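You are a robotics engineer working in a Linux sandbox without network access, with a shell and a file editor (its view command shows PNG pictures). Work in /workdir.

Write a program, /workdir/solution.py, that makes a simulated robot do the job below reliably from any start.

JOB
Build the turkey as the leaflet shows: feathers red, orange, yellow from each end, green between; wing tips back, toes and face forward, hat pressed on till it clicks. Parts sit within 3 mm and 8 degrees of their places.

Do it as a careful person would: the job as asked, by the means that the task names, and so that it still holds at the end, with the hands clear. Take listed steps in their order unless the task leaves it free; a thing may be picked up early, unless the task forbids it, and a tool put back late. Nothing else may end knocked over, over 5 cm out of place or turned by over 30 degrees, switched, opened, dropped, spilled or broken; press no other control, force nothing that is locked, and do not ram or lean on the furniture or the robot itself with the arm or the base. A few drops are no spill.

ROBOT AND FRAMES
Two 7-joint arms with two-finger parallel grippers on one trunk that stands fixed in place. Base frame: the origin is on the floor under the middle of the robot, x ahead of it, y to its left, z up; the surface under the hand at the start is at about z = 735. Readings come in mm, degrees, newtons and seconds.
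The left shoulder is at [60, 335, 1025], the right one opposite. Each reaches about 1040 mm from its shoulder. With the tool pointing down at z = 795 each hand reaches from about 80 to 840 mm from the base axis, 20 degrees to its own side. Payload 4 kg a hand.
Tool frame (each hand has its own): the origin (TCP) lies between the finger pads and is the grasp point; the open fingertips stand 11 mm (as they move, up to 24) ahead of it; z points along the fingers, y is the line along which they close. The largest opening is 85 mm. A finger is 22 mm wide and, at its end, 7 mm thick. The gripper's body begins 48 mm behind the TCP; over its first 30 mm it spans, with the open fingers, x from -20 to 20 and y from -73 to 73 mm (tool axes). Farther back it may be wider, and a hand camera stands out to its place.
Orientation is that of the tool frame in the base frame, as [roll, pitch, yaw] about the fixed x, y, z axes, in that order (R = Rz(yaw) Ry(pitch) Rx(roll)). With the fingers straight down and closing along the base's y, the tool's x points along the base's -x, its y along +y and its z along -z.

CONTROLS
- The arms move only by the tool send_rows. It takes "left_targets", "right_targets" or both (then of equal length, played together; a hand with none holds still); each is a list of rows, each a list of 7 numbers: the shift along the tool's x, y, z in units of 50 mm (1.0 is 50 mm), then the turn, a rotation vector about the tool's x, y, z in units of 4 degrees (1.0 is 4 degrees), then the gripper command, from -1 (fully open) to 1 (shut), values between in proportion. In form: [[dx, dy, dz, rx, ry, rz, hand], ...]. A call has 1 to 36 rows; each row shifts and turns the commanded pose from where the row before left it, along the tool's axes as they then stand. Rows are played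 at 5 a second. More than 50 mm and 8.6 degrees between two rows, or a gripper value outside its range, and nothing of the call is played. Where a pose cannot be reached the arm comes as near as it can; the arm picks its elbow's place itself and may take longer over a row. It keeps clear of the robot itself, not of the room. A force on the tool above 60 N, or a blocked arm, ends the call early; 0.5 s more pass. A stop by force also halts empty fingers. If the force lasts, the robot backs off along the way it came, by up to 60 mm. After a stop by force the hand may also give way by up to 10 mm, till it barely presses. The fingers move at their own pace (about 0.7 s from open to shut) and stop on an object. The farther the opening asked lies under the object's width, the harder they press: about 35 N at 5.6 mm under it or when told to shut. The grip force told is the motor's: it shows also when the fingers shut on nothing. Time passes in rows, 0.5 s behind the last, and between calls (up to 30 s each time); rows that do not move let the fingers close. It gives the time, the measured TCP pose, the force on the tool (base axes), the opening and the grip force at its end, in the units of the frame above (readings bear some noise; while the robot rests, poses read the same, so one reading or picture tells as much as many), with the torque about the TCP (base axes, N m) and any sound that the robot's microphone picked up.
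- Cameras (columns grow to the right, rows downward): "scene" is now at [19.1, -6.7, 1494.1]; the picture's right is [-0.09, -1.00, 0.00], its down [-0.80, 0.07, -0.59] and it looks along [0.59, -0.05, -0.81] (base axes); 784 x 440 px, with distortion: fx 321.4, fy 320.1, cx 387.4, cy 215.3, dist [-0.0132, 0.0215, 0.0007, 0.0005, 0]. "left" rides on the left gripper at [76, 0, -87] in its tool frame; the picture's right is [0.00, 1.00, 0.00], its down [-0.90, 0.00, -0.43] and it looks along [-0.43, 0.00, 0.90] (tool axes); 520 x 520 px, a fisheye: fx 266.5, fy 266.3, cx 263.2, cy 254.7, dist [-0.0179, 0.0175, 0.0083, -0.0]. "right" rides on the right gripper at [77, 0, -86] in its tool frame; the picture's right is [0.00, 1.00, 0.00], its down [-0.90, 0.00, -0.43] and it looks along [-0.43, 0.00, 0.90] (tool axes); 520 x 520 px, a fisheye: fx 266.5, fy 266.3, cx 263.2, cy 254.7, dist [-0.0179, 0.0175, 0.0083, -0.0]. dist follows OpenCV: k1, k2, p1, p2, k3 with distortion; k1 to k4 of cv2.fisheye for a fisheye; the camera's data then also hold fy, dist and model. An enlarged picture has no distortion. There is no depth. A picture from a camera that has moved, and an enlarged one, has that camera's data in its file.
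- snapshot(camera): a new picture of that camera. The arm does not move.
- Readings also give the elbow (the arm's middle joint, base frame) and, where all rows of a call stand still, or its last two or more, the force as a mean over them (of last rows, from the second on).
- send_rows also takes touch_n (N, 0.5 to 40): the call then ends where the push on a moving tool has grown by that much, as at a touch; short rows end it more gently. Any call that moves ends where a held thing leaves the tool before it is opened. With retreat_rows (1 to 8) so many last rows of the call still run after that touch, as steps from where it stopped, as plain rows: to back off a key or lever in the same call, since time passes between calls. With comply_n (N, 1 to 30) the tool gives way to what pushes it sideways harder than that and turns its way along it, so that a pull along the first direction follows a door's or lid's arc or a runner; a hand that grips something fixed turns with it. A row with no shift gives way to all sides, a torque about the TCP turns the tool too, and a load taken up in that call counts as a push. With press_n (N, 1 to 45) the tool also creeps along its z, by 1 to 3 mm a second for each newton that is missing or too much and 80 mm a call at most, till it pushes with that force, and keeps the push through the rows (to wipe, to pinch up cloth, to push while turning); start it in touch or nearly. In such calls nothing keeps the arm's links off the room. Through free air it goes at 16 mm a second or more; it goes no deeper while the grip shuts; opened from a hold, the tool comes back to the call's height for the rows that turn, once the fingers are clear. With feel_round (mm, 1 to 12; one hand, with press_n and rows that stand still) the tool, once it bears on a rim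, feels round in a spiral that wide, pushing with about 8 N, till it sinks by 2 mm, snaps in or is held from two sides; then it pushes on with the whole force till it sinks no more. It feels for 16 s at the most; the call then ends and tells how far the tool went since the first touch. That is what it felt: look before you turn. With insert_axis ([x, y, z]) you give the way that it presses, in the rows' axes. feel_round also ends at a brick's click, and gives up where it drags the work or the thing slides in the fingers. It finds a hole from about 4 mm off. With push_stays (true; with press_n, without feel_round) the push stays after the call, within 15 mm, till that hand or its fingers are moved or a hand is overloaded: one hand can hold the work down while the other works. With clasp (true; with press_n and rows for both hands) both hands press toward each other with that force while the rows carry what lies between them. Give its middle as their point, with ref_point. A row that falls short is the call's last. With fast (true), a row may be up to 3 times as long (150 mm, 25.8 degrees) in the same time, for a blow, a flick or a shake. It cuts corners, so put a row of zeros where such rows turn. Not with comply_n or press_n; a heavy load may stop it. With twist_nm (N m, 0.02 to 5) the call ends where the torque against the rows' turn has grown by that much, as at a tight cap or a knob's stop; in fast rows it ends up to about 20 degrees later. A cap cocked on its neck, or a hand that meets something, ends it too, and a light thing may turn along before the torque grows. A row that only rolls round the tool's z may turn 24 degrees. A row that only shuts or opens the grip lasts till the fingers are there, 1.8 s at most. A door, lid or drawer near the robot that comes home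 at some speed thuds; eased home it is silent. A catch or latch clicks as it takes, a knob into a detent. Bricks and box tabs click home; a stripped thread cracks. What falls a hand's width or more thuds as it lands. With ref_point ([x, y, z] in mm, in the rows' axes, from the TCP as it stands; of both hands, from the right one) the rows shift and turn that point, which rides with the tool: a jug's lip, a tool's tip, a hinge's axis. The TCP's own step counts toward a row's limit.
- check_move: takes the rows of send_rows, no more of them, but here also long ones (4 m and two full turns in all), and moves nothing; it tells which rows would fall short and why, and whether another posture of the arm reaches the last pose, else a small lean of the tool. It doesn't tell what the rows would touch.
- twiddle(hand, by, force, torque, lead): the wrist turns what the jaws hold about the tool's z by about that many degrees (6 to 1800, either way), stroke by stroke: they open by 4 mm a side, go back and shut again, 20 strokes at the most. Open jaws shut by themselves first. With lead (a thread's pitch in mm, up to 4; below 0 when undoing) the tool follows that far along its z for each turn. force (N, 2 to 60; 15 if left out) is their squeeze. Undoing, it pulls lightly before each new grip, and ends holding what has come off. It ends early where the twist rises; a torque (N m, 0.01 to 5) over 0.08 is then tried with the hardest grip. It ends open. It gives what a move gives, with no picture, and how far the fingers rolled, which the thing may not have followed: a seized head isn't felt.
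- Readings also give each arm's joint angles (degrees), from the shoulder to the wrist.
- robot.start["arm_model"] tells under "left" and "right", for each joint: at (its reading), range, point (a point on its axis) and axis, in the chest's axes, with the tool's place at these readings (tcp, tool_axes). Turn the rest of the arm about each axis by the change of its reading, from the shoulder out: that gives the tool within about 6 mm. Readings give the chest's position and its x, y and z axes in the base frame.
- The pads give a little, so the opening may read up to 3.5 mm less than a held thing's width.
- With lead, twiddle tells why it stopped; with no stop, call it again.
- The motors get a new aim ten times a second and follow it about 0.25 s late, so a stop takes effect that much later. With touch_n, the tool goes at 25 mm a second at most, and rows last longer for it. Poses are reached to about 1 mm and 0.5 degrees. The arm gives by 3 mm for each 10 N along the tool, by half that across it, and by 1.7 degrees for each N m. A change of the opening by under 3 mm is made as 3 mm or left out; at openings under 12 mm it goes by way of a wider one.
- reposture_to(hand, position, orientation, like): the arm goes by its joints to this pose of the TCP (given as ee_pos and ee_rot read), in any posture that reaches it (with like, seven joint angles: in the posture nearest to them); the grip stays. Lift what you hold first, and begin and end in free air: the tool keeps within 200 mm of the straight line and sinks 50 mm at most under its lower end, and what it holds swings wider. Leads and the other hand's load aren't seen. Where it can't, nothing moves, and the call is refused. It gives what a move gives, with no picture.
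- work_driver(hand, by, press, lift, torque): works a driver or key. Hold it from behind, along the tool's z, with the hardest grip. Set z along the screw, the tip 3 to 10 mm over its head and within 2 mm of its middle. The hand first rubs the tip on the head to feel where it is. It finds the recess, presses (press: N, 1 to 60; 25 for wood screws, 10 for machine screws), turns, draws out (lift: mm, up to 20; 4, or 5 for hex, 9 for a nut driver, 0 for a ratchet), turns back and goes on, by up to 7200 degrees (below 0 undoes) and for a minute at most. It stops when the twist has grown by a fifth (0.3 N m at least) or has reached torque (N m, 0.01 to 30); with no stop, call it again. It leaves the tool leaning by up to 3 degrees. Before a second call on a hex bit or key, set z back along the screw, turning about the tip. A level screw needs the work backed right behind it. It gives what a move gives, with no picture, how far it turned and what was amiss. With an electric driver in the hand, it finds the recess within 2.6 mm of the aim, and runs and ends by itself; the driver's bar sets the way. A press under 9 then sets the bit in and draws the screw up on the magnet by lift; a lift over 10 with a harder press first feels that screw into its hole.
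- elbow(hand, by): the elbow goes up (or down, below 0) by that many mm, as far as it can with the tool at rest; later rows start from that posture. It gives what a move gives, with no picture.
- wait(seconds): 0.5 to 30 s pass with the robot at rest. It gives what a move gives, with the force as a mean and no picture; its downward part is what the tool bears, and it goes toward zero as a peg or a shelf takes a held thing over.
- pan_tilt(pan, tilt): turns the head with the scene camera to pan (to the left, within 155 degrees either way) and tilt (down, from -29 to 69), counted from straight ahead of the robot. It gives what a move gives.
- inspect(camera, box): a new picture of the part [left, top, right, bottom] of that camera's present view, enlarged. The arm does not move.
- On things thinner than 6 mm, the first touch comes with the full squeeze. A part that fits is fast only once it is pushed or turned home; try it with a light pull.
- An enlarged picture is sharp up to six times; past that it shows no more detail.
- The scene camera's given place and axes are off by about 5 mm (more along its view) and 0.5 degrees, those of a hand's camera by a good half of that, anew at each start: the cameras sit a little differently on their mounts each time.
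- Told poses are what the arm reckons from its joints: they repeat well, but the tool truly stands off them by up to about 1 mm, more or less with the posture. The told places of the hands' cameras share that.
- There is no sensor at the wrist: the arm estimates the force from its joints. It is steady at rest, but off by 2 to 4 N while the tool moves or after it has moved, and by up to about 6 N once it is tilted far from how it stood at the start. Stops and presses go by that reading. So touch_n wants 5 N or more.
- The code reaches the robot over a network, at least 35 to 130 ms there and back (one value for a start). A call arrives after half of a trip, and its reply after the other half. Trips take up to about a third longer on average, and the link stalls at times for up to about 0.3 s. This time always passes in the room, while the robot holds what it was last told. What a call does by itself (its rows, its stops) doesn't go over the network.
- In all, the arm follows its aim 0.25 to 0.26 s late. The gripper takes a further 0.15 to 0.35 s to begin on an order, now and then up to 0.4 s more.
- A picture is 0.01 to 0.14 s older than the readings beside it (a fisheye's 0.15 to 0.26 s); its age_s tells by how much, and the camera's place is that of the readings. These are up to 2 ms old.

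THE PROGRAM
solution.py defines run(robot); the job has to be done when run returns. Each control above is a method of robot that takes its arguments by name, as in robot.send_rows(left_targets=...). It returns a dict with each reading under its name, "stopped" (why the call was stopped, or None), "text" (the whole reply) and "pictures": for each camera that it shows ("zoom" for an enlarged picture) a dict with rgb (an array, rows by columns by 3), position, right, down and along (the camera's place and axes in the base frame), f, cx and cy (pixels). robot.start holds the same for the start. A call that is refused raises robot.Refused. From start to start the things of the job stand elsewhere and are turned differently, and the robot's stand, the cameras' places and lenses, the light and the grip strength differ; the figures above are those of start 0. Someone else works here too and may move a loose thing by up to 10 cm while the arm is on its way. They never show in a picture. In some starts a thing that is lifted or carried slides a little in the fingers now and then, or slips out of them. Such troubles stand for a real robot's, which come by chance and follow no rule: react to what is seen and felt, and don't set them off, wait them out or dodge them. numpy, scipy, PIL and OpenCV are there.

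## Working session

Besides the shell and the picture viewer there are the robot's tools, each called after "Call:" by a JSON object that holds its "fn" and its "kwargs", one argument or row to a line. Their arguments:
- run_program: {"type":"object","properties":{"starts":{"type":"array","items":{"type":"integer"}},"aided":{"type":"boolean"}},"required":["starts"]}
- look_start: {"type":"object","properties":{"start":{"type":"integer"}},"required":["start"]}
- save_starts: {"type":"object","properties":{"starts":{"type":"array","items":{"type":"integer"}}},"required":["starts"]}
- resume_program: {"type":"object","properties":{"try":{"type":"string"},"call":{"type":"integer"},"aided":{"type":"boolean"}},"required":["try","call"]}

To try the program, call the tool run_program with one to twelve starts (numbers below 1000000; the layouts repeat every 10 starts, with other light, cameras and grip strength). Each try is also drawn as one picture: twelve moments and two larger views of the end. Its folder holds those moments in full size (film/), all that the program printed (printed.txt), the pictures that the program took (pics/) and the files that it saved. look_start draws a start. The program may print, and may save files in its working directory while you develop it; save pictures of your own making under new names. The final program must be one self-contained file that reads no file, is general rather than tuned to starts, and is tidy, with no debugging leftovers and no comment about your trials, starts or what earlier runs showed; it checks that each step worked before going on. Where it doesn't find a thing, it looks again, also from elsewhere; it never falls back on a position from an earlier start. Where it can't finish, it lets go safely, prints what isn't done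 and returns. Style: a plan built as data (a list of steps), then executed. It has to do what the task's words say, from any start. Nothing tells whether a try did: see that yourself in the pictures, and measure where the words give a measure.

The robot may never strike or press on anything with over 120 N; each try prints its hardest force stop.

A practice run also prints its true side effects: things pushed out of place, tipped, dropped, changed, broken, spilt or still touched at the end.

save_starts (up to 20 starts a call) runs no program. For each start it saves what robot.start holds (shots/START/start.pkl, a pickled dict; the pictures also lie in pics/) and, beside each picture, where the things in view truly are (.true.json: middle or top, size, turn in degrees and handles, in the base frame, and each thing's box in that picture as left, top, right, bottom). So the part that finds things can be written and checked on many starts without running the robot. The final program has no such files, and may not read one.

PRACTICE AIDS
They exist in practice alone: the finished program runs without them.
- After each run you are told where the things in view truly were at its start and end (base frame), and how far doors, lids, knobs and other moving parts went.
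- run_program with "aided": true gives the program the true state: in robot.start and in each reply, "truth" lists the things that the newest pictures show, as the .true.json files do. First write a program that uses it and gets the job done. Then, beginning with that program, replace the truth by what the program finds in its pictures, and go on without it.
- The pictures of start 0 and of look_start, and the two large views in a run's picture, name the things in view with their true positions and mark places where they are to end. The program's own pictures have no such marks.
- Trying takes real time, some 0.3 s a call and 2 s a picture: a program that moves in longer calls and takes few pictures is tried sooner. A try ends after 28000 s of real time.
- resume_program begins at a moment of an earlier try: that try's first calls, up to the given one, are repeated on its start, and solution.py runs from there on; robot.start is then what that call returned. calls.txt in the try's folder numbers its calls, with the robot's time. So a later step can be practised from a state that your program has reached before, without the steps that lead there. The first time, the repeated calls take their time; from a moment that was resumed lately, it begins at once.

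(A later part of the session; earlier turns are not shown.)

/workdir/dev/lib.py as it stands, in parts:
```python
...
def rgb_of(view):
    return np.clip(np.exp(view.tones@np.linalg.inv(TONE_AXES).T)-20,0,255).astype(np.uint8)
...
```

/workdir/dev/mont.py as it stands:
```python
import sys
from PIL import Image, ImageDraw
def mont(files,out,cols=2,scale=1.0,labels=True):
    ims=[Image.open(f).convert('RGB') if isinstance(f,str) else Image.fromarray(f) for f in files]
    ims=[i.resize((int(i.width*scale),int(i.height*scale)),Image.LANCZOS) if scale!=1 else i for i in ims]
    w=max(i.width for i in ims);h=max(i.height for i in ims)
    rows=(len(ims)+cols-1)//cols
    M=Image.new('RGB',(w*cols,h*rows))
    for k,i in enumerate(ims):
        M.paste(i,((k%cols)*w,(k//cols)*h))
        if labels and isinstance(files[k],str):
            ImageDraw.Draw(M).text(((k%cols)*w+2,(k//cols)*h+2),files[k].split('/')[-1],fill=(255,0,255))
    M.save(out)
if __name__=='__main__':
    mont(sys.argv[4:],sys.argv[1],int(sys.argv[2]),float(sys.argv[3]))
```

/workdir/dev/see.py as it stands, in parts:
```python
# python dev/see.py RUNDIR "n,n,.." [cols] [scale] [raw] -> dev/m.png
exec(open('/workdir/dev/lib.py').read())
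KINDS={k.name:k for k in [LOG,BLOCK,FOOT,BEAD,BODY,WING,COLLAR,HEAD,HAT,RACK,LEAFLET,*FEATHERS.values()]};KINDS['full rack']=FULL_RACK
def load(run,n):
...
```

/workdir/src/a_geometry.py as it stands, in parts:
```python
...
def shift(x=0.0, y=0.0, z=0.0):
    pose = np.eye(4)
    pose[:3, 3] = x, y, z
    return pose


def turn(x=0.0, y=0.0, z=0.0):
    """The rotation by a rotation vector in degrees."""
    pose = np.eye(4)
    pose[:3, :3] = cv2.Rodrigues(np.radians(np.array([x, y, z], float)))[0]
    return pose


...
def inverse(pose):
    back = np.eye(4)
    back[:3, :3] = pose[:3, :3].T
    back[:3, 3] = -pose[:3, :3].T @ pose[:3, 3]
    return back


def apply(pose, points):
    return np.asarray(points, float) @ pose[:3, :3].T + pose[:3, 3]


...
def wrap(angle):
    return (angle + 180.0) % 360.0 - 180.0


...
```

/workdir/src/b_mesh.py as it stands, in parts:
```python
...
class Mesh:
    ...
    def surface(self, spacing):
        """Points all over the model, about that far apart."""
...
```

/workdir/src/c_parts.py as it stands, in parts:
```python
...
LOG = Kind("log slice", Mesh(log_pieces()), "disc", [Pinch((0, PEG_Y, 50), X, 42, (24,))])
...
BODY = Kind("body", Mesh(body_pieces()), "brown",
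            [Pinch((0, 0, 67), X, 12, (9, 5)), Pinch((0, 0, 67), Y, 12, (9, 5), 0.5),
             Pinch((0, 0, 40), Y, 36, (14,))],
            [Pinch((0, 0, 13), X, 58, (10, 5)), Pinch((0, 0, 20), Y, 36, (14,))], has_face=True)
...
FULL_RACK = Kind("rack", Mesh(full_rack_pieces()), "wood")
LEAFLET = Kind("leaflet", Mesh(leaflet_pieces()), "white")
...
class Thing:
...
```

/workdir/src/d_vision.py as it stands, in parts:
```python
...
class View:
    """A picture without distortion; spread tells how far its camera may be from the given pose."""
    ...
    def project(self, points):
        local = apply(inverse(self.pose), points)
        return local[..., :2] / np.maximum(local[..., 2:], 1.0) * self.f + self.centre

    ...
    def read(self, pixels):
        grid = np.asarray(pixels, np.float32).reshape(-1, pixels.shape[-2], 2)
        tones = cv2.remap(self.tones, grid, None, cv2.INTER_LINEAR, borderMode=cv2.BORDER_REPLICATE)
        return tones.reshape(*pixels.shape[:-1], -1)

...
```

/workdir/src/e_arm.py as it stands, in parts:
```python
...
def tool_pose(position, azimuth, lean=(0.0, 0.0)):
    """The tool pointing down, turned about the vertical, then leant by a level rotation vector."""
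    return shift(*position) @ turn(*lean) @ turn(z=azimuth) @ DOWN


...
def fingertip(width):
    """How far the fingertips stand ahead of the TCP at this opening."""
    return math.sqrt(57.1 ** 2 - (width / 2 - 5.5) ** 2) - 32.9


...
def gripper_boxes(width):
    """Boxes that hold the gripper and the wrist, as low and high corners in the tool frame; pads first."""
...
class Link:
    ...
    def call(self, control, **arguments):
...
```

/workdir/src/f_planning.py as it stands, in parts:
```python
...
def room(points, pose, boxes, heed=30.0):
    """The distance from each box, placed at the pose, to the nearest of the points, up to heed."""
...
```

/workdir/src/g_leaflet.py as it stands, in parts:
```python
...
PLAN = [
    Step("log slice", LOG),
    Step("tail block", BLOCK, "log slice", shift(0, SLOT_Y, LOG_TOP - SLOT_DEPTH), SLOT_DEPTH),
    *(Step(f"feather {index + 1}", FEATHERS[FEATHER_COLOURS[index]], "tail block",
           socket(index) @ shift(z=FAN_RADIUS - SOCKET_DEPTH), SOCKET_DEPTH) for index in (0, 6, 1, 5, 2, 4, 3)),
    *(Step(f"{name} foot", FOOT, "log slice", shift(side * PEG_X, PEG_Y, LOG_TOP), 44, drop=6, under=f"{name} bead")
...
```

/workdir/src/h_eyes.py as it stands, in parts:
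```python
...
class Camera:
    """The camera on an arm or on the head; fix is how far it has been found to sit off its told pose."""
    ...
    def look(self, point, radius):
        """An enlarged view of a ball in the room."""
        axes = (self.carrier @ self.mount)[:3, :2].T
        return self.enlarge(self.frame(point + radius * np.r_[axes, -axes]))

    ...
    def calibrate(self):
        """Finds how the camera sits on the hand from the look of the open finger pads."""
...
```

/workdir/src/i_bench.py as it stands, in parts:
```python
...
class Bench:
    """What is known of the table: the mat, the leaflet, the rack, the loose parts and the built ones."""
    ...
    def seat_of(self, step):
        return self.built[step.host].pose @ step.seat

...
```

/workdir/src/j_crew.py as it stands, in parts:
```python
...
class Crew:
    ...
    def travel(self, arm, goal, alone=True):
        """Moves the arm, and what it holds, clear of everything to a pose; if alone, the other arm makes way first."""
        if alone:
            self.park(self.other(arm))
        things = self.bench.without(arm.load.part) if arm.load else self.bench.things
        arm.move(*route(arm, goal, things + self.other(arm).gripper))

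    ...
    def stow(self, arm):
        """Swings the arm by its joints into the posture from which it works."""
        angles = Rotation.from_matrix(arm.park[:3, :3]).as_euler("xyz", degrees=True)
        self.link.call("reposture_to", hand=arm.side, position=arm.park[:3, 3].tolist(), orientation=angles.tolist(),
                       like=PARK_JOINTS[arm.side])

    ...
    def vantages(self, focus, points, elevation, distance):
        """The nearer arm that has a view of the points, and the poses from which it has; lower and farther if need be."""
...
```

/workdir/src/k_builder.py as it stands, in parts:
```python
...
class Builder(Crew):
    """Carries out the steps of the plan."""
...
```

```bash
cd /workdir && awk '/== right wing/{s=1} /== left wing/{s=0} s' runs/017_start5/log.txt | cut -c1-200 | head -14; echo; awk '/== right wing/{s=1} s' runs/017_start6/log.txt | cut -c1-200 | grep -v "take off\|locate\|^review\|talock" | head -90
```

```text
== right wing call 325 t=860 real=1026
 leg wing (661,-409,735 h0) -> right wing r c=0.7 w=12 (661,-377,776 az90 ln8) (429,44,838 az-12 ln8) cpu=0 call 325
  locate v63 wing (663,-409,735 h0) moved [1.2 0.2 0. ] 0deg s=0.72 r=0.62 
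  take off=[-0.2  0.   0.6 -0.1  0.2  0. ] w=12.0 F=[-0.2  0.9  1. ]
    call 333 send_rows stopped=stopped in row 29 (right hand): the held thing left the tool; the commanded pose is now the measured one ['heard: thud']
    call 334 wait stopped=None ['heard: thud, thud']
SETBACK the wing slipped out of the fingers call 334 t=893 real=1053 ['run', 'run', 'work', 'do', 'build_in', 'bring', 'travel', 'move', 'play']
RECOVER call 334 t=893 real=1053
review v 64 []
inspect v 65 [] call 349 t=932 real=1088
    talock:0.69/0.5 feer 1:0.67/0.3 feer 7:0.65/0.4 feer 2:0.62/0.4 feer 6:0.61/0.2 feer 3:0.63/0.7 feer 5:0.65/0.5 feer 4:0.79/0.3 rifoot:0.55/0.8 lefoot:0.59/0.8 ribead:0.47/0.4 lebead:0.49/1.0 bobo
== right wing call 349 t=932 real=1088
 leg wing (968,-375,735 h117) -> (650,-362,735 h0) r c=5.3 w=12 (952,-383,763 az27 ln45) (650,-344,763 az-90 ln45) cpu=1 call 349
  locate v66 wing (958,-360,735 h116) moved [-10.3  14.6   0.1] 1deg s=0.55 r=0.45 

== right wing call 330 t=714 real=789
 leg wing (587,-326,735 h159) -> right wing r c=1.0 w=12 (576,-356,776 az-111 ln8) (421,-87,838 az-30 ln8) cpu=0 call 330
  second eye (446,84,881 az-20 ln45)
  measure v63 part [-0.  -0.1 -0.4 -0.1  0.3  0.2] s=0.50/0.38/0.57 log [ 0.5 -0.8  0.1  0. ] s=0.89/0.84/0.84
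  measure v64 part [-0.  -0.2  0.1 -0.4  0.2  0.1] s=0.59/0.54/0.65 log [ 0.2  0.3 -0.1  0.3] s=0.90/0.84/0.84
  push short=0.2 F=[2.6 4.4 1.2] w=12.0 off=[ 0.5  0.2  0.4 -0.3  0.   0. ]
  measure v65 part [ 0.4  0.2  0.3 -0.6  0.2 -0. ] s=0.70/0.68/0.64 log [ 0.4 -0.1 -0.1  0. ] s=0.91/0.84/0.84
  misfit [0.4 0.2 0.8]
== left wing call 353 t=764 real=858
 leg wing (637,-469,738 h120) -> left wing r c=1.0 w=12 (609,-485,779 az-150 ln8) (385,-149,838 az-30 ln8) cpu=0 call 353
  second eye (354,-9,882 az180 ln45)
  measure v67 part [ 4.7 -0.1  1.9  0.4 -0.7 -0.3] s=0.49/0.00/0.48 log [-0.2  0.4 -0.1  0.3] s=0.88/0.87/0.83
  measure v68 part [ 0.2 -0.1  0.2  0.5  0.3  0. ] s=0.51/0.00/0.50 log [ 0.  -0.5 -0.   0.1] s=0.88/0.87/0.84
  measure v69 part [ 0.7 -0.1 -0.2  0.2  0.  -0. ] s=0.55/0.00/0.43 log [-3.3 -0.3  0.   0.7] s=0.91/0.88/0.86
  push short=2.4 F=[-0.5  0.6  1.2] w=12.0 off=[ 0.1 -2.4 -0.5 -0.2  0.1  0.4]
  measure v70 part [ 0.5  0.4 -0.4 -1.1 -0.6  0.2] s=0.59/0.33/0.66 log [0.  0.4 0.1 0.2] s=0.91/0.87/0.85
  misfit [2.5 0.5 1.1]
  TAP left
  measure v71 part [-2.6 -0.2  0.1 -0.5  0.  -0.8] s=0.53/0.55 log [-3.6  0.2 -0.1 -1.4] s=0.89/0.83
  misfit [2.4 0.8 0.8]
  TAP left
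  measure v72 part [-2.1 -1.3  0.1 -0.7 -0.  -1.5] s=0.55/0.54 log [-4.   0.2 -0.2 -1.1] s=0.90/0.82
  misfit [2.4 0.7 0.8]
== collar call 394 t=852 real=1004
 leg collar (718,144,735 h10) -> collar l c=0.9 w=43.3 (718,144,759 az25 ln0) (382,-92,864 az-16 ln0) cpu=1 call 394
SETBACK there is no free way for the left arm call 394 t=852 real=1006 ['<module>', 'run', 'run', 'work', 'do', 'build_in', 'bring', 'pick', 'travel', 'route']
RECOVER call 394 t=852 real=1006
inspect v 74 [] call 411 t=903 real=1043
== collar call 411 t=903 real=1043
 leg collar (718,144,735 h10) -> collar l c=0.9 w=43.3 (718,144,759 az25 ln0) (381,-92,865 az-16 ln0) cpu=0 call 411
 leg collar (717,133,735 h39) -> collar l c=0.9 w=43.3 (717,133,759 az54 ln0) (381,-92,865 az-16 ln0) cpu=0 call 413
  measure v77 part [-0.6 -0.1 -0.6  0.2 -0.6  0.5] s=0.61/0.54 log [-0.6  0.2 -0.3  0.5] s=0.91/0.87
  push short=0.8 F=[-0.6 -1.3  1.7] w=41.6 off=[-0.   0.  -0.8  0.1 -0.1 -0. ]
  measure v78 part [ 0.6 -0.5 -0.7 -0.6 -1.3  0.3] s=0.74/0.70 log [ 0.   0.6 -0.1 -0. ] s=0.90/0.86
  misfit [1.5 0.7 1.3]
== head call 428 t=941 real=1099
 leg head (881,-297,735 h165) -> head r c=10.2 w=38 (877,-301,780 az-108 ln28) (387,-94,894 az-31 ln25) cpu=1 call 428
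  measure v80 part [ 0.9 -0.1  0.4 10.9 -1.1  6.4] s=0.53/0.69 log [ 0.3 -0.3 -0.1  0.1] s=0.91/0.82
  measure v81 part [-0.  -0.1 -0.2  0.   0.  -0.1] s=0.56/0.68 log [ 0.4 -0.3  0.1 -0.2] s=0.91/0.83
  push short=0.0 F=[3.5 2.5 3.7] w=37.2 off=[-0.1 -0.  -0.1  0.2  0.1  0.3]
  measure v82 part [ 0.3 -0.1 -0.2  0.2  0.4 -0.1] s=0.68/0.77 log [ 0.1  0.   0.1 -0.3] s=0.91/0.82
  misfit [0.2 0.5 0.4]
== hat call 447 t=986 real=1166
 leg hat (584,-229,735 h16) -> hat r c=0.6 w=26 (584,-229,764 az-74 ln0) (380,-92,929 az-91 ln0) cpu=1 call 447
  measure v84 part [-0.3 -0.1 -0.8 -0.2  0.3  0. ] s=0.60/0.56 log [ 0.2 -0.3  0.1  0.4] s=0.87/0.84
  push short=1.2 F=[0.  2.6 7.1] w=24.8 off=[ 0.3  0.4 -1.2  0.   0.4 -0.1]
    call 459 send_rows stopped=None ['heard: snap']
SETBACK the right arm fell short call 461 t=1023 real=1221 ['_run_code', '<module>', 'run', 'run', 'work', 'do', 'build_in', 'bring', 'release', 'move']
RECOVER call 461 t=1023 real=1221
inspect v 86 [] call 478 t=1060 real=1249
== hat call 478 t=1060 real=1249
 leg hat (381,-91,900 h-1) -> hat r c=0.5 w=26 (381,-91,929 az-61 ln0) (382,-91,929 az-91 ln0) cpu=1 call 478
  measure v88 part [-1.1 -0.2 -0.1  0.1  0.9  0. ] s=0.54/0.63 log [ 0.5 -0.5  0.1  0.7] s=0.87/0.84
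  measure v89 part [-0.4 -0.1  0.1 -0.  -0.5  0. ] s=0.53/0.60 log [ 0.4  0.1 -0.  -0. ] s=0.86/0.84
  measure v90 part [ 0.5 -0.1 -0.2  0.1 -0.2  0. ] s=0.56/0.63 log [-0.3 -0.3  0.  -0.2] s=0.87/0.83
  measure v91 part [ 0.  -0.  -0.2  0.   0.1 -0. ] s=0.54/0.61 log [ 0.1  0.1 -0.   0.2] s=0.86/0.84
  measure v92 part [ 0.  -0.   0.3  0.1 -0.  -0. ] s=0.58/0.63 log [-0.   0.  -0.1 -0.3] s=0.88/0.83
SETBACK the hat does not line up call 501 t=1099 real=1307 ['_run_code', '<module>', 'run', 'run', 'work', 'do', 'build_in', 'bring', 'insert', 'line_up']
RECOVER call 501 t=1099 real=1307
  PUT DOWN right call 501 t=1099 real=1307
SETBACK the right arm fell short call 502 t=1104 real=1313 ['<module>', 'run', 'run', 'work', 'recover', 'free_hands', 'put_down', 'travel', 'move']
RECOVER call 502 t=1104 real=1313
  PUT DOWN right call 502 t=1104 real=1313
SETBACK the right arm fell short call 503 t=1105 real=1315 ['<module>', 'run', 'run', 'work', 'recover', 'free_hands', 'put_down', 'travel', 'move']
RECOVER call 503 t=1105 real=1315
  PUT DOWN right call 503 t=1105 real=1315
    call 504 send_rows stopped=stopped in row 3 (right hand): the force on the tool passed its limit at 60 N (the readings are from after the 
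SETBACK the right arm was stopped call 504 t=1106 real=1317 ['<module>', 'run', 'run', 'work', 'recover', 'free_hands', 'put_down', 'travel', 'move']
RECOVER call 504 t=1106 real=1317
  PUT DOWN right call 504 t=1106 real=1317
SETBACK the right arm fell short call 505 t=1108 real=1318 ['<module>', 'run', 'run', 'work', 'recover', 'free_hands', 'put_down', 'travel', 'move']
  PUT DOWN right call 505 t=1108 real=1318
SETBACK the right arm fell short call 506 t=1109 real=1320 ['_run_module_as_main', '_run_code', '<module>', 'run', 'run', 'free_hands', 'put_down', 'travel', 'move']
  PUT DOWN right call 506 t=1109 real=1320
SETBACK the right arm fell short call 507 t=1110 real=1322 ['_run_module_as_main', '_run_code', '<module>', 'run', 'run', 'free_hands', 'put_down', 'travel', 'move']
  PUT DOWN right call 507 t=1110 real=1322
    call 508 send_rows stopped=stopped in row 2 (right hand): the force on the tool passed its limit at 67 N (the readings are from after the 
SETBACK the right arm was stopped call 508 t=1111 real=1323 ['_run_module_as_main', '_run_code', '<module>', 'run', 'run', 'free_hands', 'put_down', 'travel', 'move']
end call 508 t=1111 real=1323
```

```bash
cd /workdir && cp solution.py dev/sol017.py && cat > solution.py <<'E'
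def run(robot):
    print(robot.start['text'][:900])
    print({k:v for k,v in robot.start.items() if k.startswith('right') })
E
ls runs/017_start0 | head -20; ls runs/017_start0/film
```

```text
calls.txt
film
film.png
log.txt
pics
printed.txt
solution.py
v001.pkl
v002.pkl
v003.pkl
v004.pkl
v005.pkl
v006.pkl
v007.pkl
v008.pkl
v009.pkl
v010.pkl
00_0s.png
01_8s.png
02_38s.png
03_51s.png
04_76s.png
05_93s.png
06_111s.png
07_129s.png
08_154s.png
09_179s.png
10_213s.png
11_231s.png
```

Call:
{"fn": "resume_program", "kwargs": {
  "try": "017_start0",
  "call": 37
}}

```text
start 0: the program ran to its end; ended at 85 s after 0 calls; force stops 0; side effects: turkey slice is still touched; picture: runs/018_start0/film.png
truly, at the start (base frame, mm): log slice middle [613.0, -93.0, 768.0], turned -92.0 degrees; tail block middle [709.0, 172.0, 789.0], turned -75.0 degrees; tail feather middle [567.0, 117.0, 788.0], turned -109.0 degrees; tail feather middle [613.0, 77.0, 788.0], turned -109.0 degrees; tail feather middle [552.0, 75.0, 788.0], turned -109.0 degrees; tail feather middle [598.0, 36.0, 788.0], turned -109.0 degrees; tail feather middle [641.0, 161.0, 788.0], turned -109.0 degrees; tail feather middle [581.0, 158.0, 788.0], turned -109.0 degrees; tail feather middle [627.0, 119.0, 788.0], turned -109.0 degrees; turkey foot middle [670.0, -230.0, 740.0], turned 65.0 degrees; leg bead middle [904.0, -368.0, 744.0], turned 94.0 degrees; turkey wing middle [526.0, -227.0, 751.0], turned 126.0 degrees; turkey foot middle [707.0, -429.0, 740.0], turned -26.0 degrees; leg bead middle [466.0, -225.0, 744.0], turned -2.0 degrees; turkey wing middle [635.0, -283.0, 751.0], turned -18.0 degrees; turkey body middle [433.0, -39.0, 774.0], turned 108.0 degrees
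truly, at the end (base frame, mm): log slice middle [388.0, 30.0, 797.0], turned -101.0 degrees; tail block middle [709.0, 172.0, 789.0], turned -75.0 degrees; tail feather middle [567.0, 117.0, 788.0], turned -109.0 degrees; tail feather middle [613.0, 77.0, 788.0], turned -109.0 degrees; tail feather middle [552.0, 75.0, 788.0], turned -109.0 degrees; tail feather middle [598.0, 36.0, 788.0], turned -109.0 degrees; tail feather middle [641.0, 161.0, 788.0], turned -109.0 degrees; tail feather middle [581.0, 158.0, 788.0], turned -109.0 degrees; tail feather middle [627.0, 119.0, 788.0], turned -109.0 degrees; turkey foot middle [670.0, -230.0, 740.0], turned 65.0 degrees; turkey wing middle [526.0, -227.0, 751.0], turned 126.0 degrees; turkey foot middle [707.0, -429.0, 740.0], turned -26.0 degrees; leg bead middle [466.0, -225.0, 744.0], turned -2.0 degrees; turkey wing middle [635.0, -283.0, 751.0], turned -18.0 degrees; turkey body middle [469.0, -26.0, 774.0], turned 73.0 degrees; frilled collar middle [613.0, -462.0, 739.0], turned -82.0 degrees
time_s: 85.5
left_ee_pos: [289.8, 540.1, 1040.1]
left_ee_rot: [179.9, 0.2, -70.2]
left_contact_force: [0.3, 1.2, -0.8]
left_mean force: [0.05, 1.23, -0.57]
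left_moment: [-0.11, 0.02, -0.02]
left_width: 85.2
left_finger_force: 0.0
left_joint angles: [-38.4, 1.6, 4.1, 106.2, 0.1, 72.2, 112.7]
left_elbow: [66.1, 342.0, 1444.8]
right_ee_pos: [373.1, 33.0, 805.7]
right_ee_rot: [179.2, 0.2, -10.4]
right_contact_force: [-4.7, -3.3, 18.6]
right_mean force: [-4.63, -3.31, 18.51]
right_moment: [-0.49, 0.11, -0.08]
right_width: 42.0
right_finger_force: 34.7
right_joint angles: [58.5, 40.4, 14.5, 97.8, -13.1, 44.2, -48.2]
right_elbow: [207.9, -99.1, 1343.9]
right joints allow a turn about the tool's z of: [170.0, -290.0]
chest position: [-0.3, 0.1, 1024.7]
chest axes: [[1.0, 0.0, 0.0003], [0.0, 1.0, 0.0001], [-0.0003, -0.0001, 1.0]]
head pan, tilt: [-7.9, 52.1]
{'right_ee_pos': [373.1, 33.0, 805.7], 'right_ee_rot': [179.2, 0.2, -10.4], 'right_contact_force': [-4.7, -3.3, 18.6], 'right_mean force': [-4.63, -3.31, 18.51], 'right_moment': [-0.49, 0.11, -0.08], 'right_width': 42.0, 'right_finger_force': 34.7, 'right_joint angles': [58.5, 40.4, 14.5, 97.8, -13.1, 44.2, -48.2], 'right_elbow': [207.9, -99.1, 1343.9], "right joints allow a turn about the tool's z of": [170.0, -290.0]}
```

View /workdir/runs/017_start6/film.png

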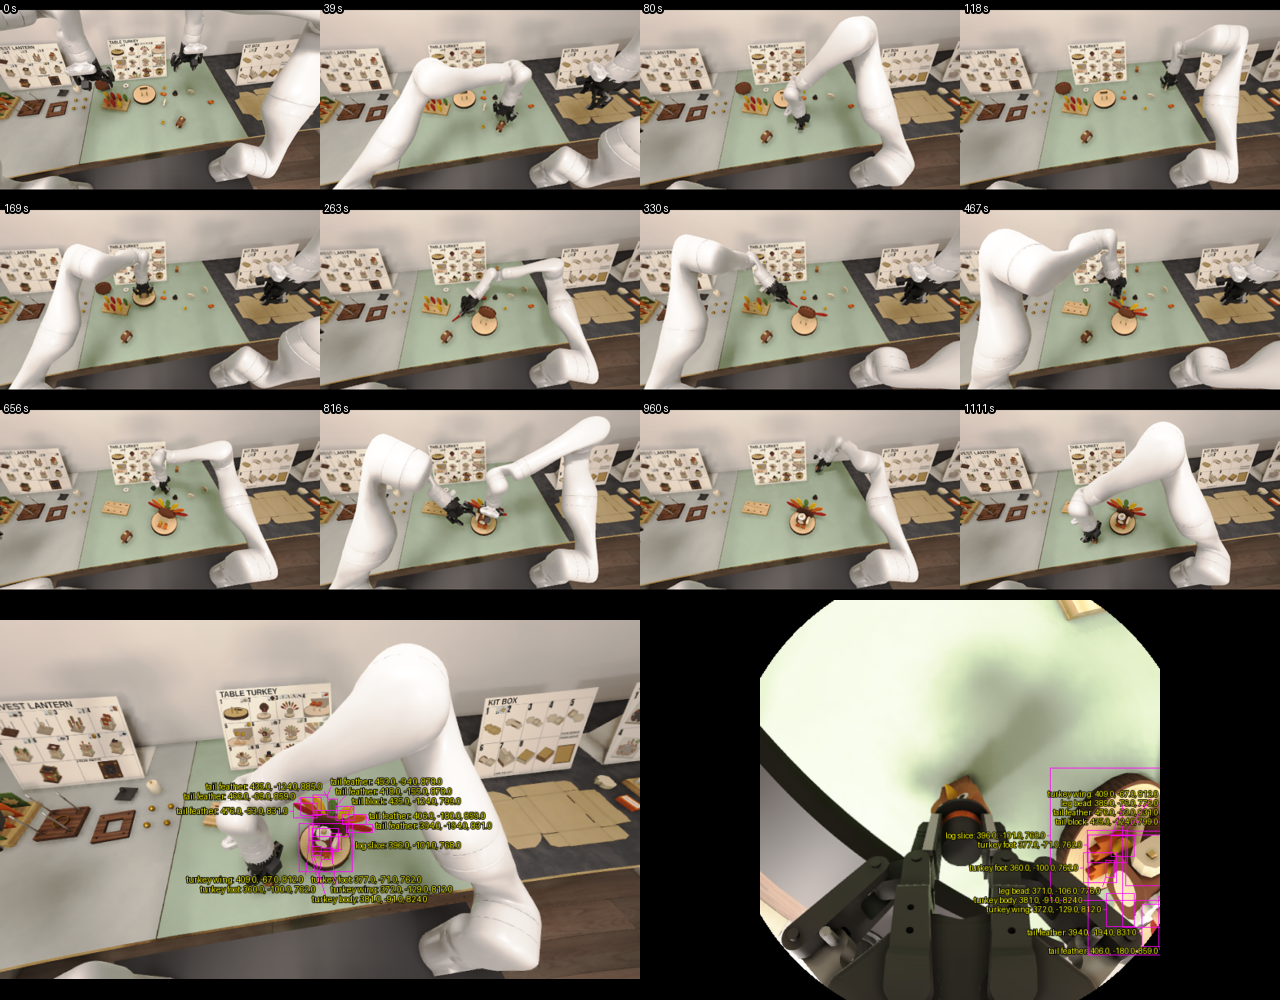

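```bash
cd /workdir
cat > dev/t_wing.py <<'E'
exec(open('/workdir/dev/lib.py').read())
b=Bench.__new__(Bench);b.leaflet=Thing(LEAFLET,shift(950,50,735)@turn(z=-90));b.rack=[];b.loose=[]
b.site=shift(430,-20,735)@turn(z=-108)
n=[s.name for s in PLAN].index('left wing');st=PLAN[n];b.built={'log slice':Thing(LOG,b.site)}
for s in PLAN[1:n]: b.built[s.name]=Thing(s.kind,b.seat_of(s))
seat=b.seat_of(st);push=seat[:3,:3]@st.push
P={k:np.concatenate([apply(t.pose,t.kind.mesh.surface(1.2)) for kk,t in b.built.items() if k in kk]).astype(np.float32) for k in('body','block','feather')}
out=np.array([(-8,0),(24,0),(38,8.7),(38.6,10),(30.5,13),(34.9,19),(35,20.1),(24,22),(25.6,26.8),(25.7,28.1),(4,33),(-9,31),(-15,23),(-15,10)],np.float32)
G=np.array([(0,y,z) for y in np.arange(-15,39,.5) for z in np.arange(0,34,.5) if cv2.pointPolygonTest(out,(float(y),float(z)),False)>0])
def area(T,d):
    q=apply(inverse(T),G-(0,0,d));x=abs(q[:,0]);z=fingertip(12)-q[:,2]
    return ((x<11)&(z>0)&(np.hypot(np.maximum(x-6,0),np.maximum(5-z,0))<5)).sum()*.25
for ang in (0,4,8,12,16,20,25):
  for z in (17,12,7,2):
    for y in np.arange(28,46,.5):
        jaws=shift(0,y,z);jaws[:3,:3]=np.c_[np.cross(X,-Z),X,-Z]
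        T=jaws@turn(y=ang)@turn(z=180)@shift(0,0,-fingertip(12));tool=seat@T
        r={k:np.minimum(room(p,tool,gripper_boxes(12),16),room(p,tool,gripper_boxes(18),16)) for k,p in P.items()}
        if r['body'].min()>=2: break
    print(ang,z,y,'block %.1f'%r['block'].min(),'feath %.1f box%d'%(r['feather'].min(),r['feather'].argmin()),'others %.1f'%np.delete(r['feather'],16).min(),'area',area(T,0),area(T,6),area(T,12))
E
python dev/t_wing.py; sed -n 1,400p runs/017_start6/log.txt | awk '/== tail/{exit} 1' | grep -A9 -m1 "leg wing" | cut -c1-150
```

```text
0 17 31.5 block 6.5 feath 0.0 box16 others 1.2 area 81.0 21.25 0.0
0 12 31.5 block 3.3 feath 0.0 box13 others 0.0 area 136.75 67.75 17.25
0 7 34.0 block 0.0 feath 0.0 box13 others 0.0 area 162.25 87.25 29.5
0 2 34.5 block 0.0 feath 0.0 box13 others 0.0 area 191.0 138.75 72.25
4 17 33.0 block 7.8 feath 1.3 box16 others 3.4 area 76.5 16.0 0.0
4 12 33.5 block 4.9 feath 0.0 box13 others 0.0 area 123.0 58.25 10.75
4 7 37.0 block 0.0 feath 0.0 box13 others 0.0 area 125.5 58.5 16.25
4 2 37.0 block 0.0 feath 0.0 box13 others 0.0 area 159.25 114.5 52.75
8 17 35.0 block 6.1 feath 2.8 box16 others 6.8 area 63.0 8.25 0.0
8 12 35.5 block 5.6 feath 0.0 box16 others 3.6 area 104.5 46.25 4.75
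8 7 39.5 block 0.5 feath 0.0 box13 others 0.0 area 98.5 40.5 12.75
8 2 45.5 block 0.0 feath 0.0 box13 others 0.0 area 27.0 15.25 2.25
12 17 37.0 block 4.2 feath 4.9 box16 others 12.7 area 49.5 1.75 0.0
12 12 38.0 block 3.2 feath 1.4 box16 others 10.0 area 78.75 31.25 0.0
12 7 42.5 block 0.0 feath 0.0 box16 others 5.3 area 63.5 20.25 6.5
12 2 45.5 block 0.0 feath 0.0 box16 others 2.3 area 38.5 21.25 3.75
16 17 39.0 block 2.4 feath 7.1 box16 others 11.4 area 37.75 0.0 0.0
16 12 44.0 block 0.0 feath 2.4 box16 others 6.4 area 18.75 6.5 0.0
16 7 45.5 block 0.0 feath 0.0 box16 others 5.2 area 33.25 7.0 1.0
16 2 45.5 block 0.0 feath 0.0 box16 others 6.5 area 53.0 29.5 5.75
20 17 41.5 block 0.2 feath 9.2 box1 others 9.2 area 23.5 0.0 0.0
20 12 45.5 block 0.0 feath 4.9 box16 others 5.2 area 15.0 3.0 0.0
20 7 45.5 block 0.0 feath 1.6 box16 others 5.3 area 43.25 10.0 2.0
20 2 45.5 block 0.0 feath 0.0 box16 others 6.8 area 72.75 38.25 8.5
25 17 45.5 block 0.0 feath 5.5 box1 others 5.5 area 6.5 0.0 0.0
25 12 45.5 block 0.0 feath 5.5 box1 others 5.5 area 24.25 4.75 0.0
25 7 45.5 block 0.0 feath 5.7 box1 others 5.7 area 64.0 16.75 3.25
25 2 45.5 block 0.0 feath 7.0 box1 others 7.0 area 114.75 55.5 12.75
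 leg wing (522,-130,735 h65) -> (636,-480,735 h65) r c=0.2 w=12 (515,-127,767 az155 ln0) (628,-477,767 az155 ln0) cpu=0 call 41
  locate v6 wing (519,-140,735 h64) moved [-3.8 -9.6 -0. ] 0deg s=0.53 r=0.46 
  take off=[ 0.6  0.1 -0.2 -0.1  0.4  0.1] w=12.0 F=[ 1.6 -0.7  1.8]
  measure v7 part [ 0.6  0.  -2.2 -0.   1.9 -0.5] s=0.71/0.09
  push short=3.1 F=[2.5 2.5 8.2] w=12.0 off=[ 0.3 -0.4 -3.1  0.1  0.1  0. ]
  measure v8 part [-0.1  0.   0.1  0.   0.1 -0.2] s=0.69/0.11
  push short=3.0 F=[2.8 0.5 8.2] w=12.0 off=[ 0.7 -0.7 -3.1  0.1  0.2 -0.1]
  measure v9 part [-0.1 -0.  -0.1 -0.   0.2 -0. ] s=0.68/0.10
  push short=3.2 F=[0.6 0.6 7.8] w=12.0 off=[ 0.8 -0.1 -3.2 -0.1  0.   0.4]
  measure v10 part [ 0.3  0.1 -0.3 -0.1  0.  -0. ] s=0.70/0.10
```

```bash
cd /workdir && cat dev/showlog.py | head -20; python dev/showlog.py runs/007_start0/log.pkl "[50,51,52,53,54]" 3 0.9; python dev/see.py 017_start6 "63" 3 1 raw; cp dev/m.png dev/m2.png; python dev/showlog.py runs/007_start0/log.pkl "[50,51,52,53,54]" 3 0.8
```

```text
import sys,pickle; sys.path.insert(0,'dev')
from mont import mont
import cv2,numpy as np
L=pickle.load(open(sys.argv[1],'rb'))
idx=eval(sys.argv[2]);ims=[]
for i in idx:
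    im=L[i]['pic']['rgb'].copy();cv2.putText(im,f"{i} {L[i]['tag']}",(4,16),0,0.5,(255,0,255),1);ims.append(im)
mont(ims,sys.argv[5] if len(sys.argv)>5 else 'dev/m.png',int(sys.argv[3]),float(sys.argv[4]))Traceback (most recent call last):
  File "/workdir/dev/showlog.py", line 4, in <module>
    L=pickle.load(open(sys.argv[1],'rb'))
                  ~~~~^^^^^^^^^^^^^^^^^^
FileNotFoundError: [Errno 2] No such file or directory: 'runs/007_start0/log.pkl'
Traceback (most recent call last):
  File "/workdir/dev/showlog.py", line 4, in <module>
    L=pickle.load(open(sys.argv[1],'rb'))
                  ~~~~^^^^^^^^^^^^^^^^^^
FileNotFoundError: [Errno 2] No such file or directory: 'runs/007_start0/log.pkl'
```

View /workdir/dev/m.png

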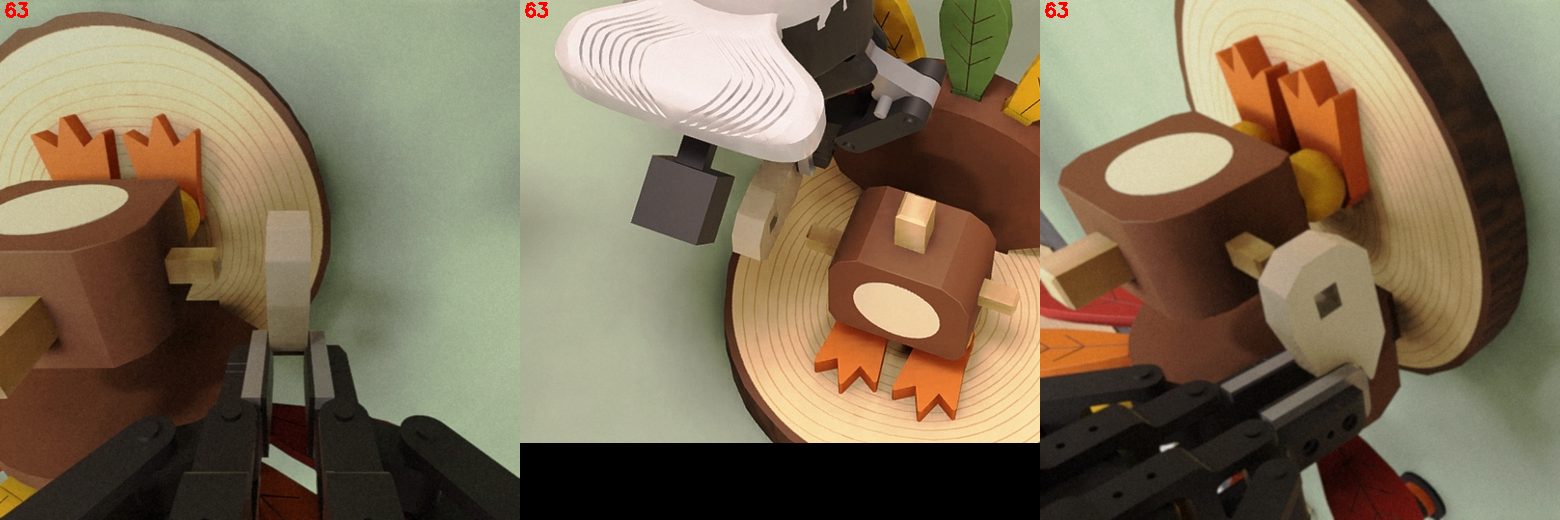

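```bash
cd /workdir && ls runs/007_start0 runs/008_start0 runs/015_start2 2>&1 | head -12; du -sh runs; cat src/*.py > solution.py; cat >> solution.py <<'E'

import pickle
def run(robot):
    B=Builder(robot)
    for a in B.arms: B.stow(a)
    B.link.call("pan_tilt", pan=-8, tilt=52);B.link.call("snapshot", camera="scene");B.head=Camera(B.link,"scene");B.bench=Bench(B.head.plain)
    L,R=B.arms
    B.travel(L,tool_pose((330,200,950),30));B.cameras[L].calibrate()
    out=[]
    R.opening=12
    B.travel(L,tool_pose((420,150,1060),-90,(-70,0)) if 0 else L.park,alone=False)
    B.travel(R,tool_pose((450,-120,930),-90),alone=False)
    focus=apply(R.pose,(0,0,-95))
    v=[x for x in B.cameras[L].vantages(focus,np.array([focus]),R.gripper,5,230) if abs(wrap(x[0]-100))<25]
    B.travel(L,v[0][1],alone=False)
    for az in (-90,0,-180,-270):
        B.travel(R,tool_pose((450,-120,930),az),alone=False)
        out.append((B.cameras[L].look(focus,75),R.pose))
    pickle.dump([(v.tones,v.pose,v.f,v.centre,p) for v,p in out],open('g.pkl','wb'))
E
```

```text
runs/007_start0:
calls.txt
film.png
printed.txt
solution.py

runs/008_start0:
calls.txt
film.png
log.pkl
printed.txt
solution.py
925M	runs
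```

Call:
{"fn": "resume_program", "kwargs": {
  "try": "017_start0",
  "call": 0
}}

```text
refused: call: 1 to 99 in that try
```

Call:
{"fn": "resume_program", "kwargs": {
  "try": "017_start0",
  "call": 1
}}

```text
start 0: the program crashed; ended at 3 s after 0 calls; force stops 0; side effects: none; picture: runs/019_start0/film.png
truly, at the start (base frame, mm): log slice middle [613.0, -93.0, 768.0], turned -92.0 degrees; tail block middle [709.0, 172.0, 789.0], turned -75.0 degrees; tail feather middle [567.0, 117.0, 788.0], turned -109.0 degrees; tail feather middle [613.0, 77.0, 788.0], turned -109.0 degrees; tail feather middle [552.0, 75.0, 788.0], turned -109.0 degrees; tail feather middle [598.0, 36.0, 788.0], turned -109.0 degrees; tail feather middle [641.0, 161.0, 788.0], turned -109.0 degrees; tail feather middle [581.0, 158.0, 788.0], turned -109.0 degrees; tail feather middle [627.0, 119.0, 788.0], turned -109.0 degrees; turkey foot middle [670.0, -230.0, 740.0], turned 65.0 degrees; leg bead middle [904.0, -368.0, 744.0], turned 94.0 degrees; turkey wing middle [526.0, -227.0, 751.0], turned 126.0 degrees; turkey foot middle [707.0, -429.0, 740.0], turned -26.0 degrees; leg bead middle [466.0, -225.0, 744.0], turned -2.0 degrees; turkey wing middle [635.0, -283.0, 751.0], turned -18.0 degrees; turkey body middle [433.0, -39.0, 774.0], turned 108.0 degrees
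truly, at the end (base frame, mm): log slice middle [613.0, -93.0, 768.0], turned -92.0 degrees; tail block middle [709.0, 172.0, 789.0], turned -75.0 degrees; tail feather middle [567.0, 117.0, 788.0], turned -109.0 degrees; tail feather middle [613.0, 77.0, 788.0], turned -109.0 degrees; tail feather middle [552.0, 75.0, 788.0], turned -109.0 degrees; tail feather middle [598.0, 36.0, 788.0], turned -109.0 degrees; tail feather middle [641.0, 161.0, 788.0], turned -109.0 degrees; tail feather middle [581.0, 158.0, 788.0], turned -109.0 degrees; tail feather middle [627.0, 119.0, 788.0], turned -109.0 degrees; turkey foot middle [670.0, -230.0, 740.0], turned 65.0 degrees; leg bead middle [904.0, -368.0, 744.0], turned 94.0 degrees; turkey wing middle [526.0, -227.0, 751.0], turned 126.0 degrees; turkey foot middle [707.0, -429.0, 740.0], turned -26.0 degrees; leg bead middle [466.0, -225.0, 744.0], turned -2.0 degrees; turkey wing middle [635.0, -283.0, 751.0], turned -18.0 degrees; turkey body middle [433.0, -39.0, 774.0], turned 108.0 degrees
Traceback (most recent call last):
  File "solution.py", line 2223, in run
    B=Builder(robot)
  File "solution.py", line 1616, in __init__
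    self.cameras = {arm: Camera(self.link, arm.side, arm) for arm in self.arms}
                         ~~~~~~^^^^^^^^^^^^^^^^^^^^^^^^^^
  File "solution.py", line 1315, in __init__
    self.plain = view_of(link.reply["pictures"][name])
                         ~~~~~~~~~~~~~~~~~~~~~~^^^^^^
KeyError: 'left'
```

```bash
cd /workdir && mkdir -p dev/keep && cp runs/008_start0/log.pkl /dev/null 2>&1; for n in 0 1 2 3 4 5 6 7 8 9; do [ -f runs/008_start$n/log.pkl ] && cp runs/008_start$n/log.pkl dev/keep/ov$n.pkl; done; ls dev/keep; df -h /workdir | tail -1; du -sh runs/017_start5 runs/017_start5/pics
```

```text
ov0.pkl
ov1.pkl
ov2.pkl
ov3.pkl
ov4.pkl
ov5.pkl
ov6.pkl
ov7.pkl
ov8.pkl
ov9.pkl
/dev/vda        252G  2.5G   79G   4% /
124M	runs/017_start5
```

Call:
{"fn": "run_program", "kwargs": {
  "starts": [0]
}}

```text
start 0: the program crashed; ended at 21 s after 8 calls; force stops 0; side effects: none; picture: runs/020_start0/film.png
truly, at the start (base frame, mm): log slice middle [613.0, -93.0, 768.0], turned -92.0 degrees; tail block middle [709.0, 172.0, 789.0], turned -75.0 degrees; tail feather middle [567.0, 117.0, 788.0], turned -109.0 degrees; tail feather middle [613.0, 77.0, 788.0], turned -109.0 degrees; tail feather middle [552.0, 75.0, 788.0], turned -109.0 degrees; tail feather middle [598.0, 36.0, 788.0], turned -109.0 degrees; tail feather middle [641.0, 161.0, 788.0], turned -109.0 degrees; tail feather middle [581.0, 158.0, 788.0], turned -109.0 degrees; tail feather middle [627.0, 119.0, 788.0], turned -109.0 degrees; turkey foot middle [670.0, -230.0, 740.0], turned 65.0 degrees; leg bead middle [904.0, -368.0, 744.0], turned 94.0 degrees; turkey wing middle [526.0, -227.0, 751.0], turned 126.0 degrees; turkey foot middle [707.0, -429.0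, 740.0], turned -26.0 degrees; leg bead middle [466.0, -225.0, 744.0], turned -2.0 degrees; turkey wing middle [635.0, -283.0, 751.0], turned -18.0 degrees; turkey body middle [433.0, -39.0, 774.0], turned 108.0 degrees
truly, at the end (base frame, mm): log slice middle [613.0, -93.0, 768.0], turned -92.0 degrees; tail block middle [709.0, 172.0, 789.0], turned -75.0 degrees; tail feather middle [567.0, 117.0, 788.0], turned -109.0 degrees; tail feather middle [613.0, 77.0, 788.0], turned -109.0 degrees; tail feather middle [552.0, 75.0, 788.0], turned -109.0 degrees; tail feather middle [598.0, 36.0, 788.0], turned -109.0 degrees; tail feather middle [641.0, 161.0, 788.0], turned -109.0 degrees; tail feather middle [581.0, 158.0, 788.0], turned -109.0 degrees; tail feather middle [627.0, 119.0, 788.0], turned -109.0 degrees; turkey foot middle [670.0, -230.0, 740.0], turned 65.0 degrees; leg bead middle [904.0, -368.0, 744.0], turned 94.0 degrees; turkey wing middle [526.0, -227.0, 751.0], turned 126.0 degrees; turkey foot middle [707.0, -429.0, 740.0], turned -26.0 degrees; leg bead middle [466.0, -225.0, 744.0], turned -2.0 degrees; turkey wing middle [635.0, -283.0, 751.0], turned -18.0 degrees; turkey body middle [433.0, -39.0, 774.0], turned 108.0 degrees
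Traceback (most recent call last):
  File "solution.py", line 2234, in run
    B.travel(L,v[0][1],alone=False)
               ~^^^
IndexError: list index out of range
```

```bash
cd /workdir && python - <<'E'
s=open('solution.py').read()
s=s.replace("v=[x for x in B.cameras[L].vantages(focus,np.array([focus]),R.gripper,5,230) if abs(wrap(x[0]-100))<25]","v=sorted(B.cameras[L].vantages(focus,np.array([focus]),R.gripper,20,260),key=lambda x:abs(wrap(x[0]-90)))")
s=s.replace("tool_pose((450,-120,930),-90)","tool_pose((480,-120,870),-90)").replace("tool_pose((450,-120,930),az)","tool_pose((480,-120,870),az)")
s=s.replace("    R.opening=12\n","    R.opening=12\n    B.bench.loose=[Thing(LOG,shift(613,-93,735)),Thing(BODY,shift(433,-39,735)),Thing(FULL_RACK,shift(597,106,735)@turn(z=-109))]\n")
open('solution.py','w').write(s)
E
```

```text
(no output)
```

Call:
{"fn": "run_program", "kwargs": {
  "starts": [0]
}}

```text
start 0: the program ran to its end; ended at 46 s after 17 calls; force stops 0; side effects: none; picture: runs/021_start0/film.png
truly, at the start (base frame, mm): log slice middle [613.0, -93.0, 768.0], turned -92.0 degrees; tail block middle [709.0, 172.0, 789.0], turned -75.0 degrees; tail feather middle [567.0, 117.0, 788.0], turned -109.0 degrees; tail feather middle [613.0, 77.0, 788.0], turned -109.0 degrees; tail feather middle [552.0, 75.0, 788.0], turned -109.0 degrees; tail feather middle [598.0, 36.0, 788.0], turned -109.0 degrees; tail feather middle [641.0, 161.0, 788.0], turned -109.0 degrees; tail feather middle [581.0, 158.0, 788.0], turned -109.0 degrees; tail feather middle [627.0, 119.0, 788.0], turned -109.0 degrees; turkey foot middle [670.0, -230.0, 740.0], turned 65.0 degrees; leg bead middle [904.0, -368.0, 744.0], turned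 94.0 degrees; turkey wing middle [526.0, -227.0, 751.0], turned 126.0 degrees; turkey foot middle [707.0, -429.0, 740.0], turned -26.0 degrees; leg bead middle [466.0, -225.0, 744.0], turned -2.0 degrees; turkey wing middle [635.0, -283.0, 751.0], turned -18.0 degrees; turkey body middle [433.0, -39.0, 774.0], turned 108.0 degrees
truly, at the end (base frame, mm): log slice middle [613.0, -93.0, 768.0], turned -92.0 degrees; tail block middle [709.0, 172.0, 789.0], turned -75.0 degrees; tail feather middle [567.0, 117.0, 788.0], turned -109.0 degrees; tail feather middle [613.0, 77.0, 788.0], turned -109.0 degrees; tail feather middle [552.0, 75.0, 788.0], turned -109.0 degrees; tail feather middle [598.0, 36.0, 788.0], turned -109.0 degrees; tail feather middle [641.0, 161.0, 788.0], turned -109.0 degrees; tail feather middle [581.0, 158.0, 788.0], turned -109.0 degrees; tail feather middle [627.0, 119.0, 788.0], turned -109.0 degrees; turkey foot middle [670.0, -230.0, 740.0], turned 65.0 degrees; leg bead middle [904.0, -368.0, 744.0], turned 94.0 degrees; turkey wing middle [526.0, -227.0, 751.0], turned 126.0 degrees; turkey foot middle [707.0, -429.0, 740.0], turned -26.0 degrees; leg bead middle [466.0, -225.0, 744.0], turned -2.0 degrees; turkey wing middle [635.0, -283.0, 751.0], turned -18.0 degrees; turkey body middle [433.0, -39.0, 774.0], turned 108.0 degrees
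```

```bash
cd /workdir && cp runs/021_start0/g.pkl dev/keep/g.pkl; cat > dev/t_dbg.py <<'E'
exec(open('/workdir/dev/lib.py').read())
ims=[]
for t,p,f,c,tool in pickle.load(open('dev/keep/g.pkl','rb')):
    v=View(t,p,f,c);im=np.clip((rgb_of(v)/255.)**0.55*255,0,255).astype(np.uint8).copy()
    for k,col in ((13,(0,0,255)),(16,(255,0,0))):
        lo,hi=gripper_boxes(12)[k];C=np.array(list(itertools.product(*zip(lo,hi))));q=v.project(apply(tool,C)).round().astype(int)
        for i in range(8):
            for j in range(i):
                if (C[i]!=C[j]).sum()==1: cv2.line(im,tuple(q[i].tolist()),tuple(q[j].tolist()),col,1)
    ims.append(im)
mont(ims,'dev/m.png',4,0.75)
E
python dev/t_dbg.py
```

```text
(no output)
```

View /workdir/dev/m.png

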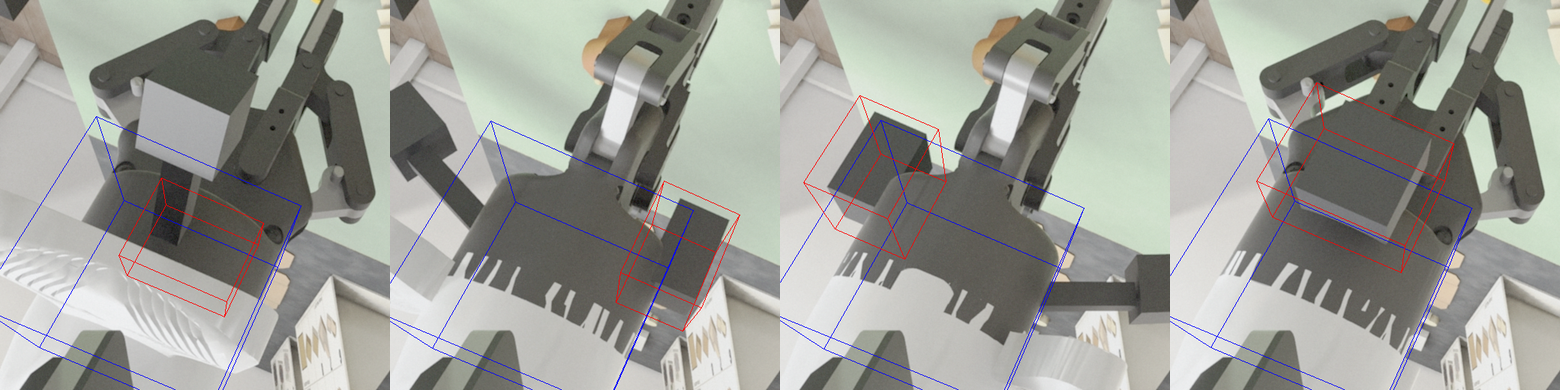

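```bash
cd /workdir && cat > dev/t_dbg.py <<'E'
exec(open('/workdir/dev/lib.py').read())
V=[View(t,inverse(tool)@p,f,c) for t,p,f,c,tool in pickle.load(open('dev/keep/g.pkl','rb'))]
ims=[]
for v in V[1:]:
    im=np.clip((rgb_of(v)/255.)**0.5*255,0,255).astype(np.uint8).copy()
    c=v.project(np.array([-42,0,-103.])).astype(int);x0,y0=np.clip(c-130,0,260);crop=cv2.resize(im[y0:y0+260,x0:x0+260],None,fx=2,fy=2,interpolation=cv2.INTER_CUBIC)
    for k in range(0,520,40):
        cv2.putText(crop,str(k),(k,10),0,.3,(255,0,0));cv2.putText(crop,str(k),(0,k),0,.3,(255,0,0))
    print(x0,y0);ims.append(crop)
mont(ims,'dev/m.png',3,1)
E
python dev/t_dbg.py
```

```text
255 217
3 107
125 104
```

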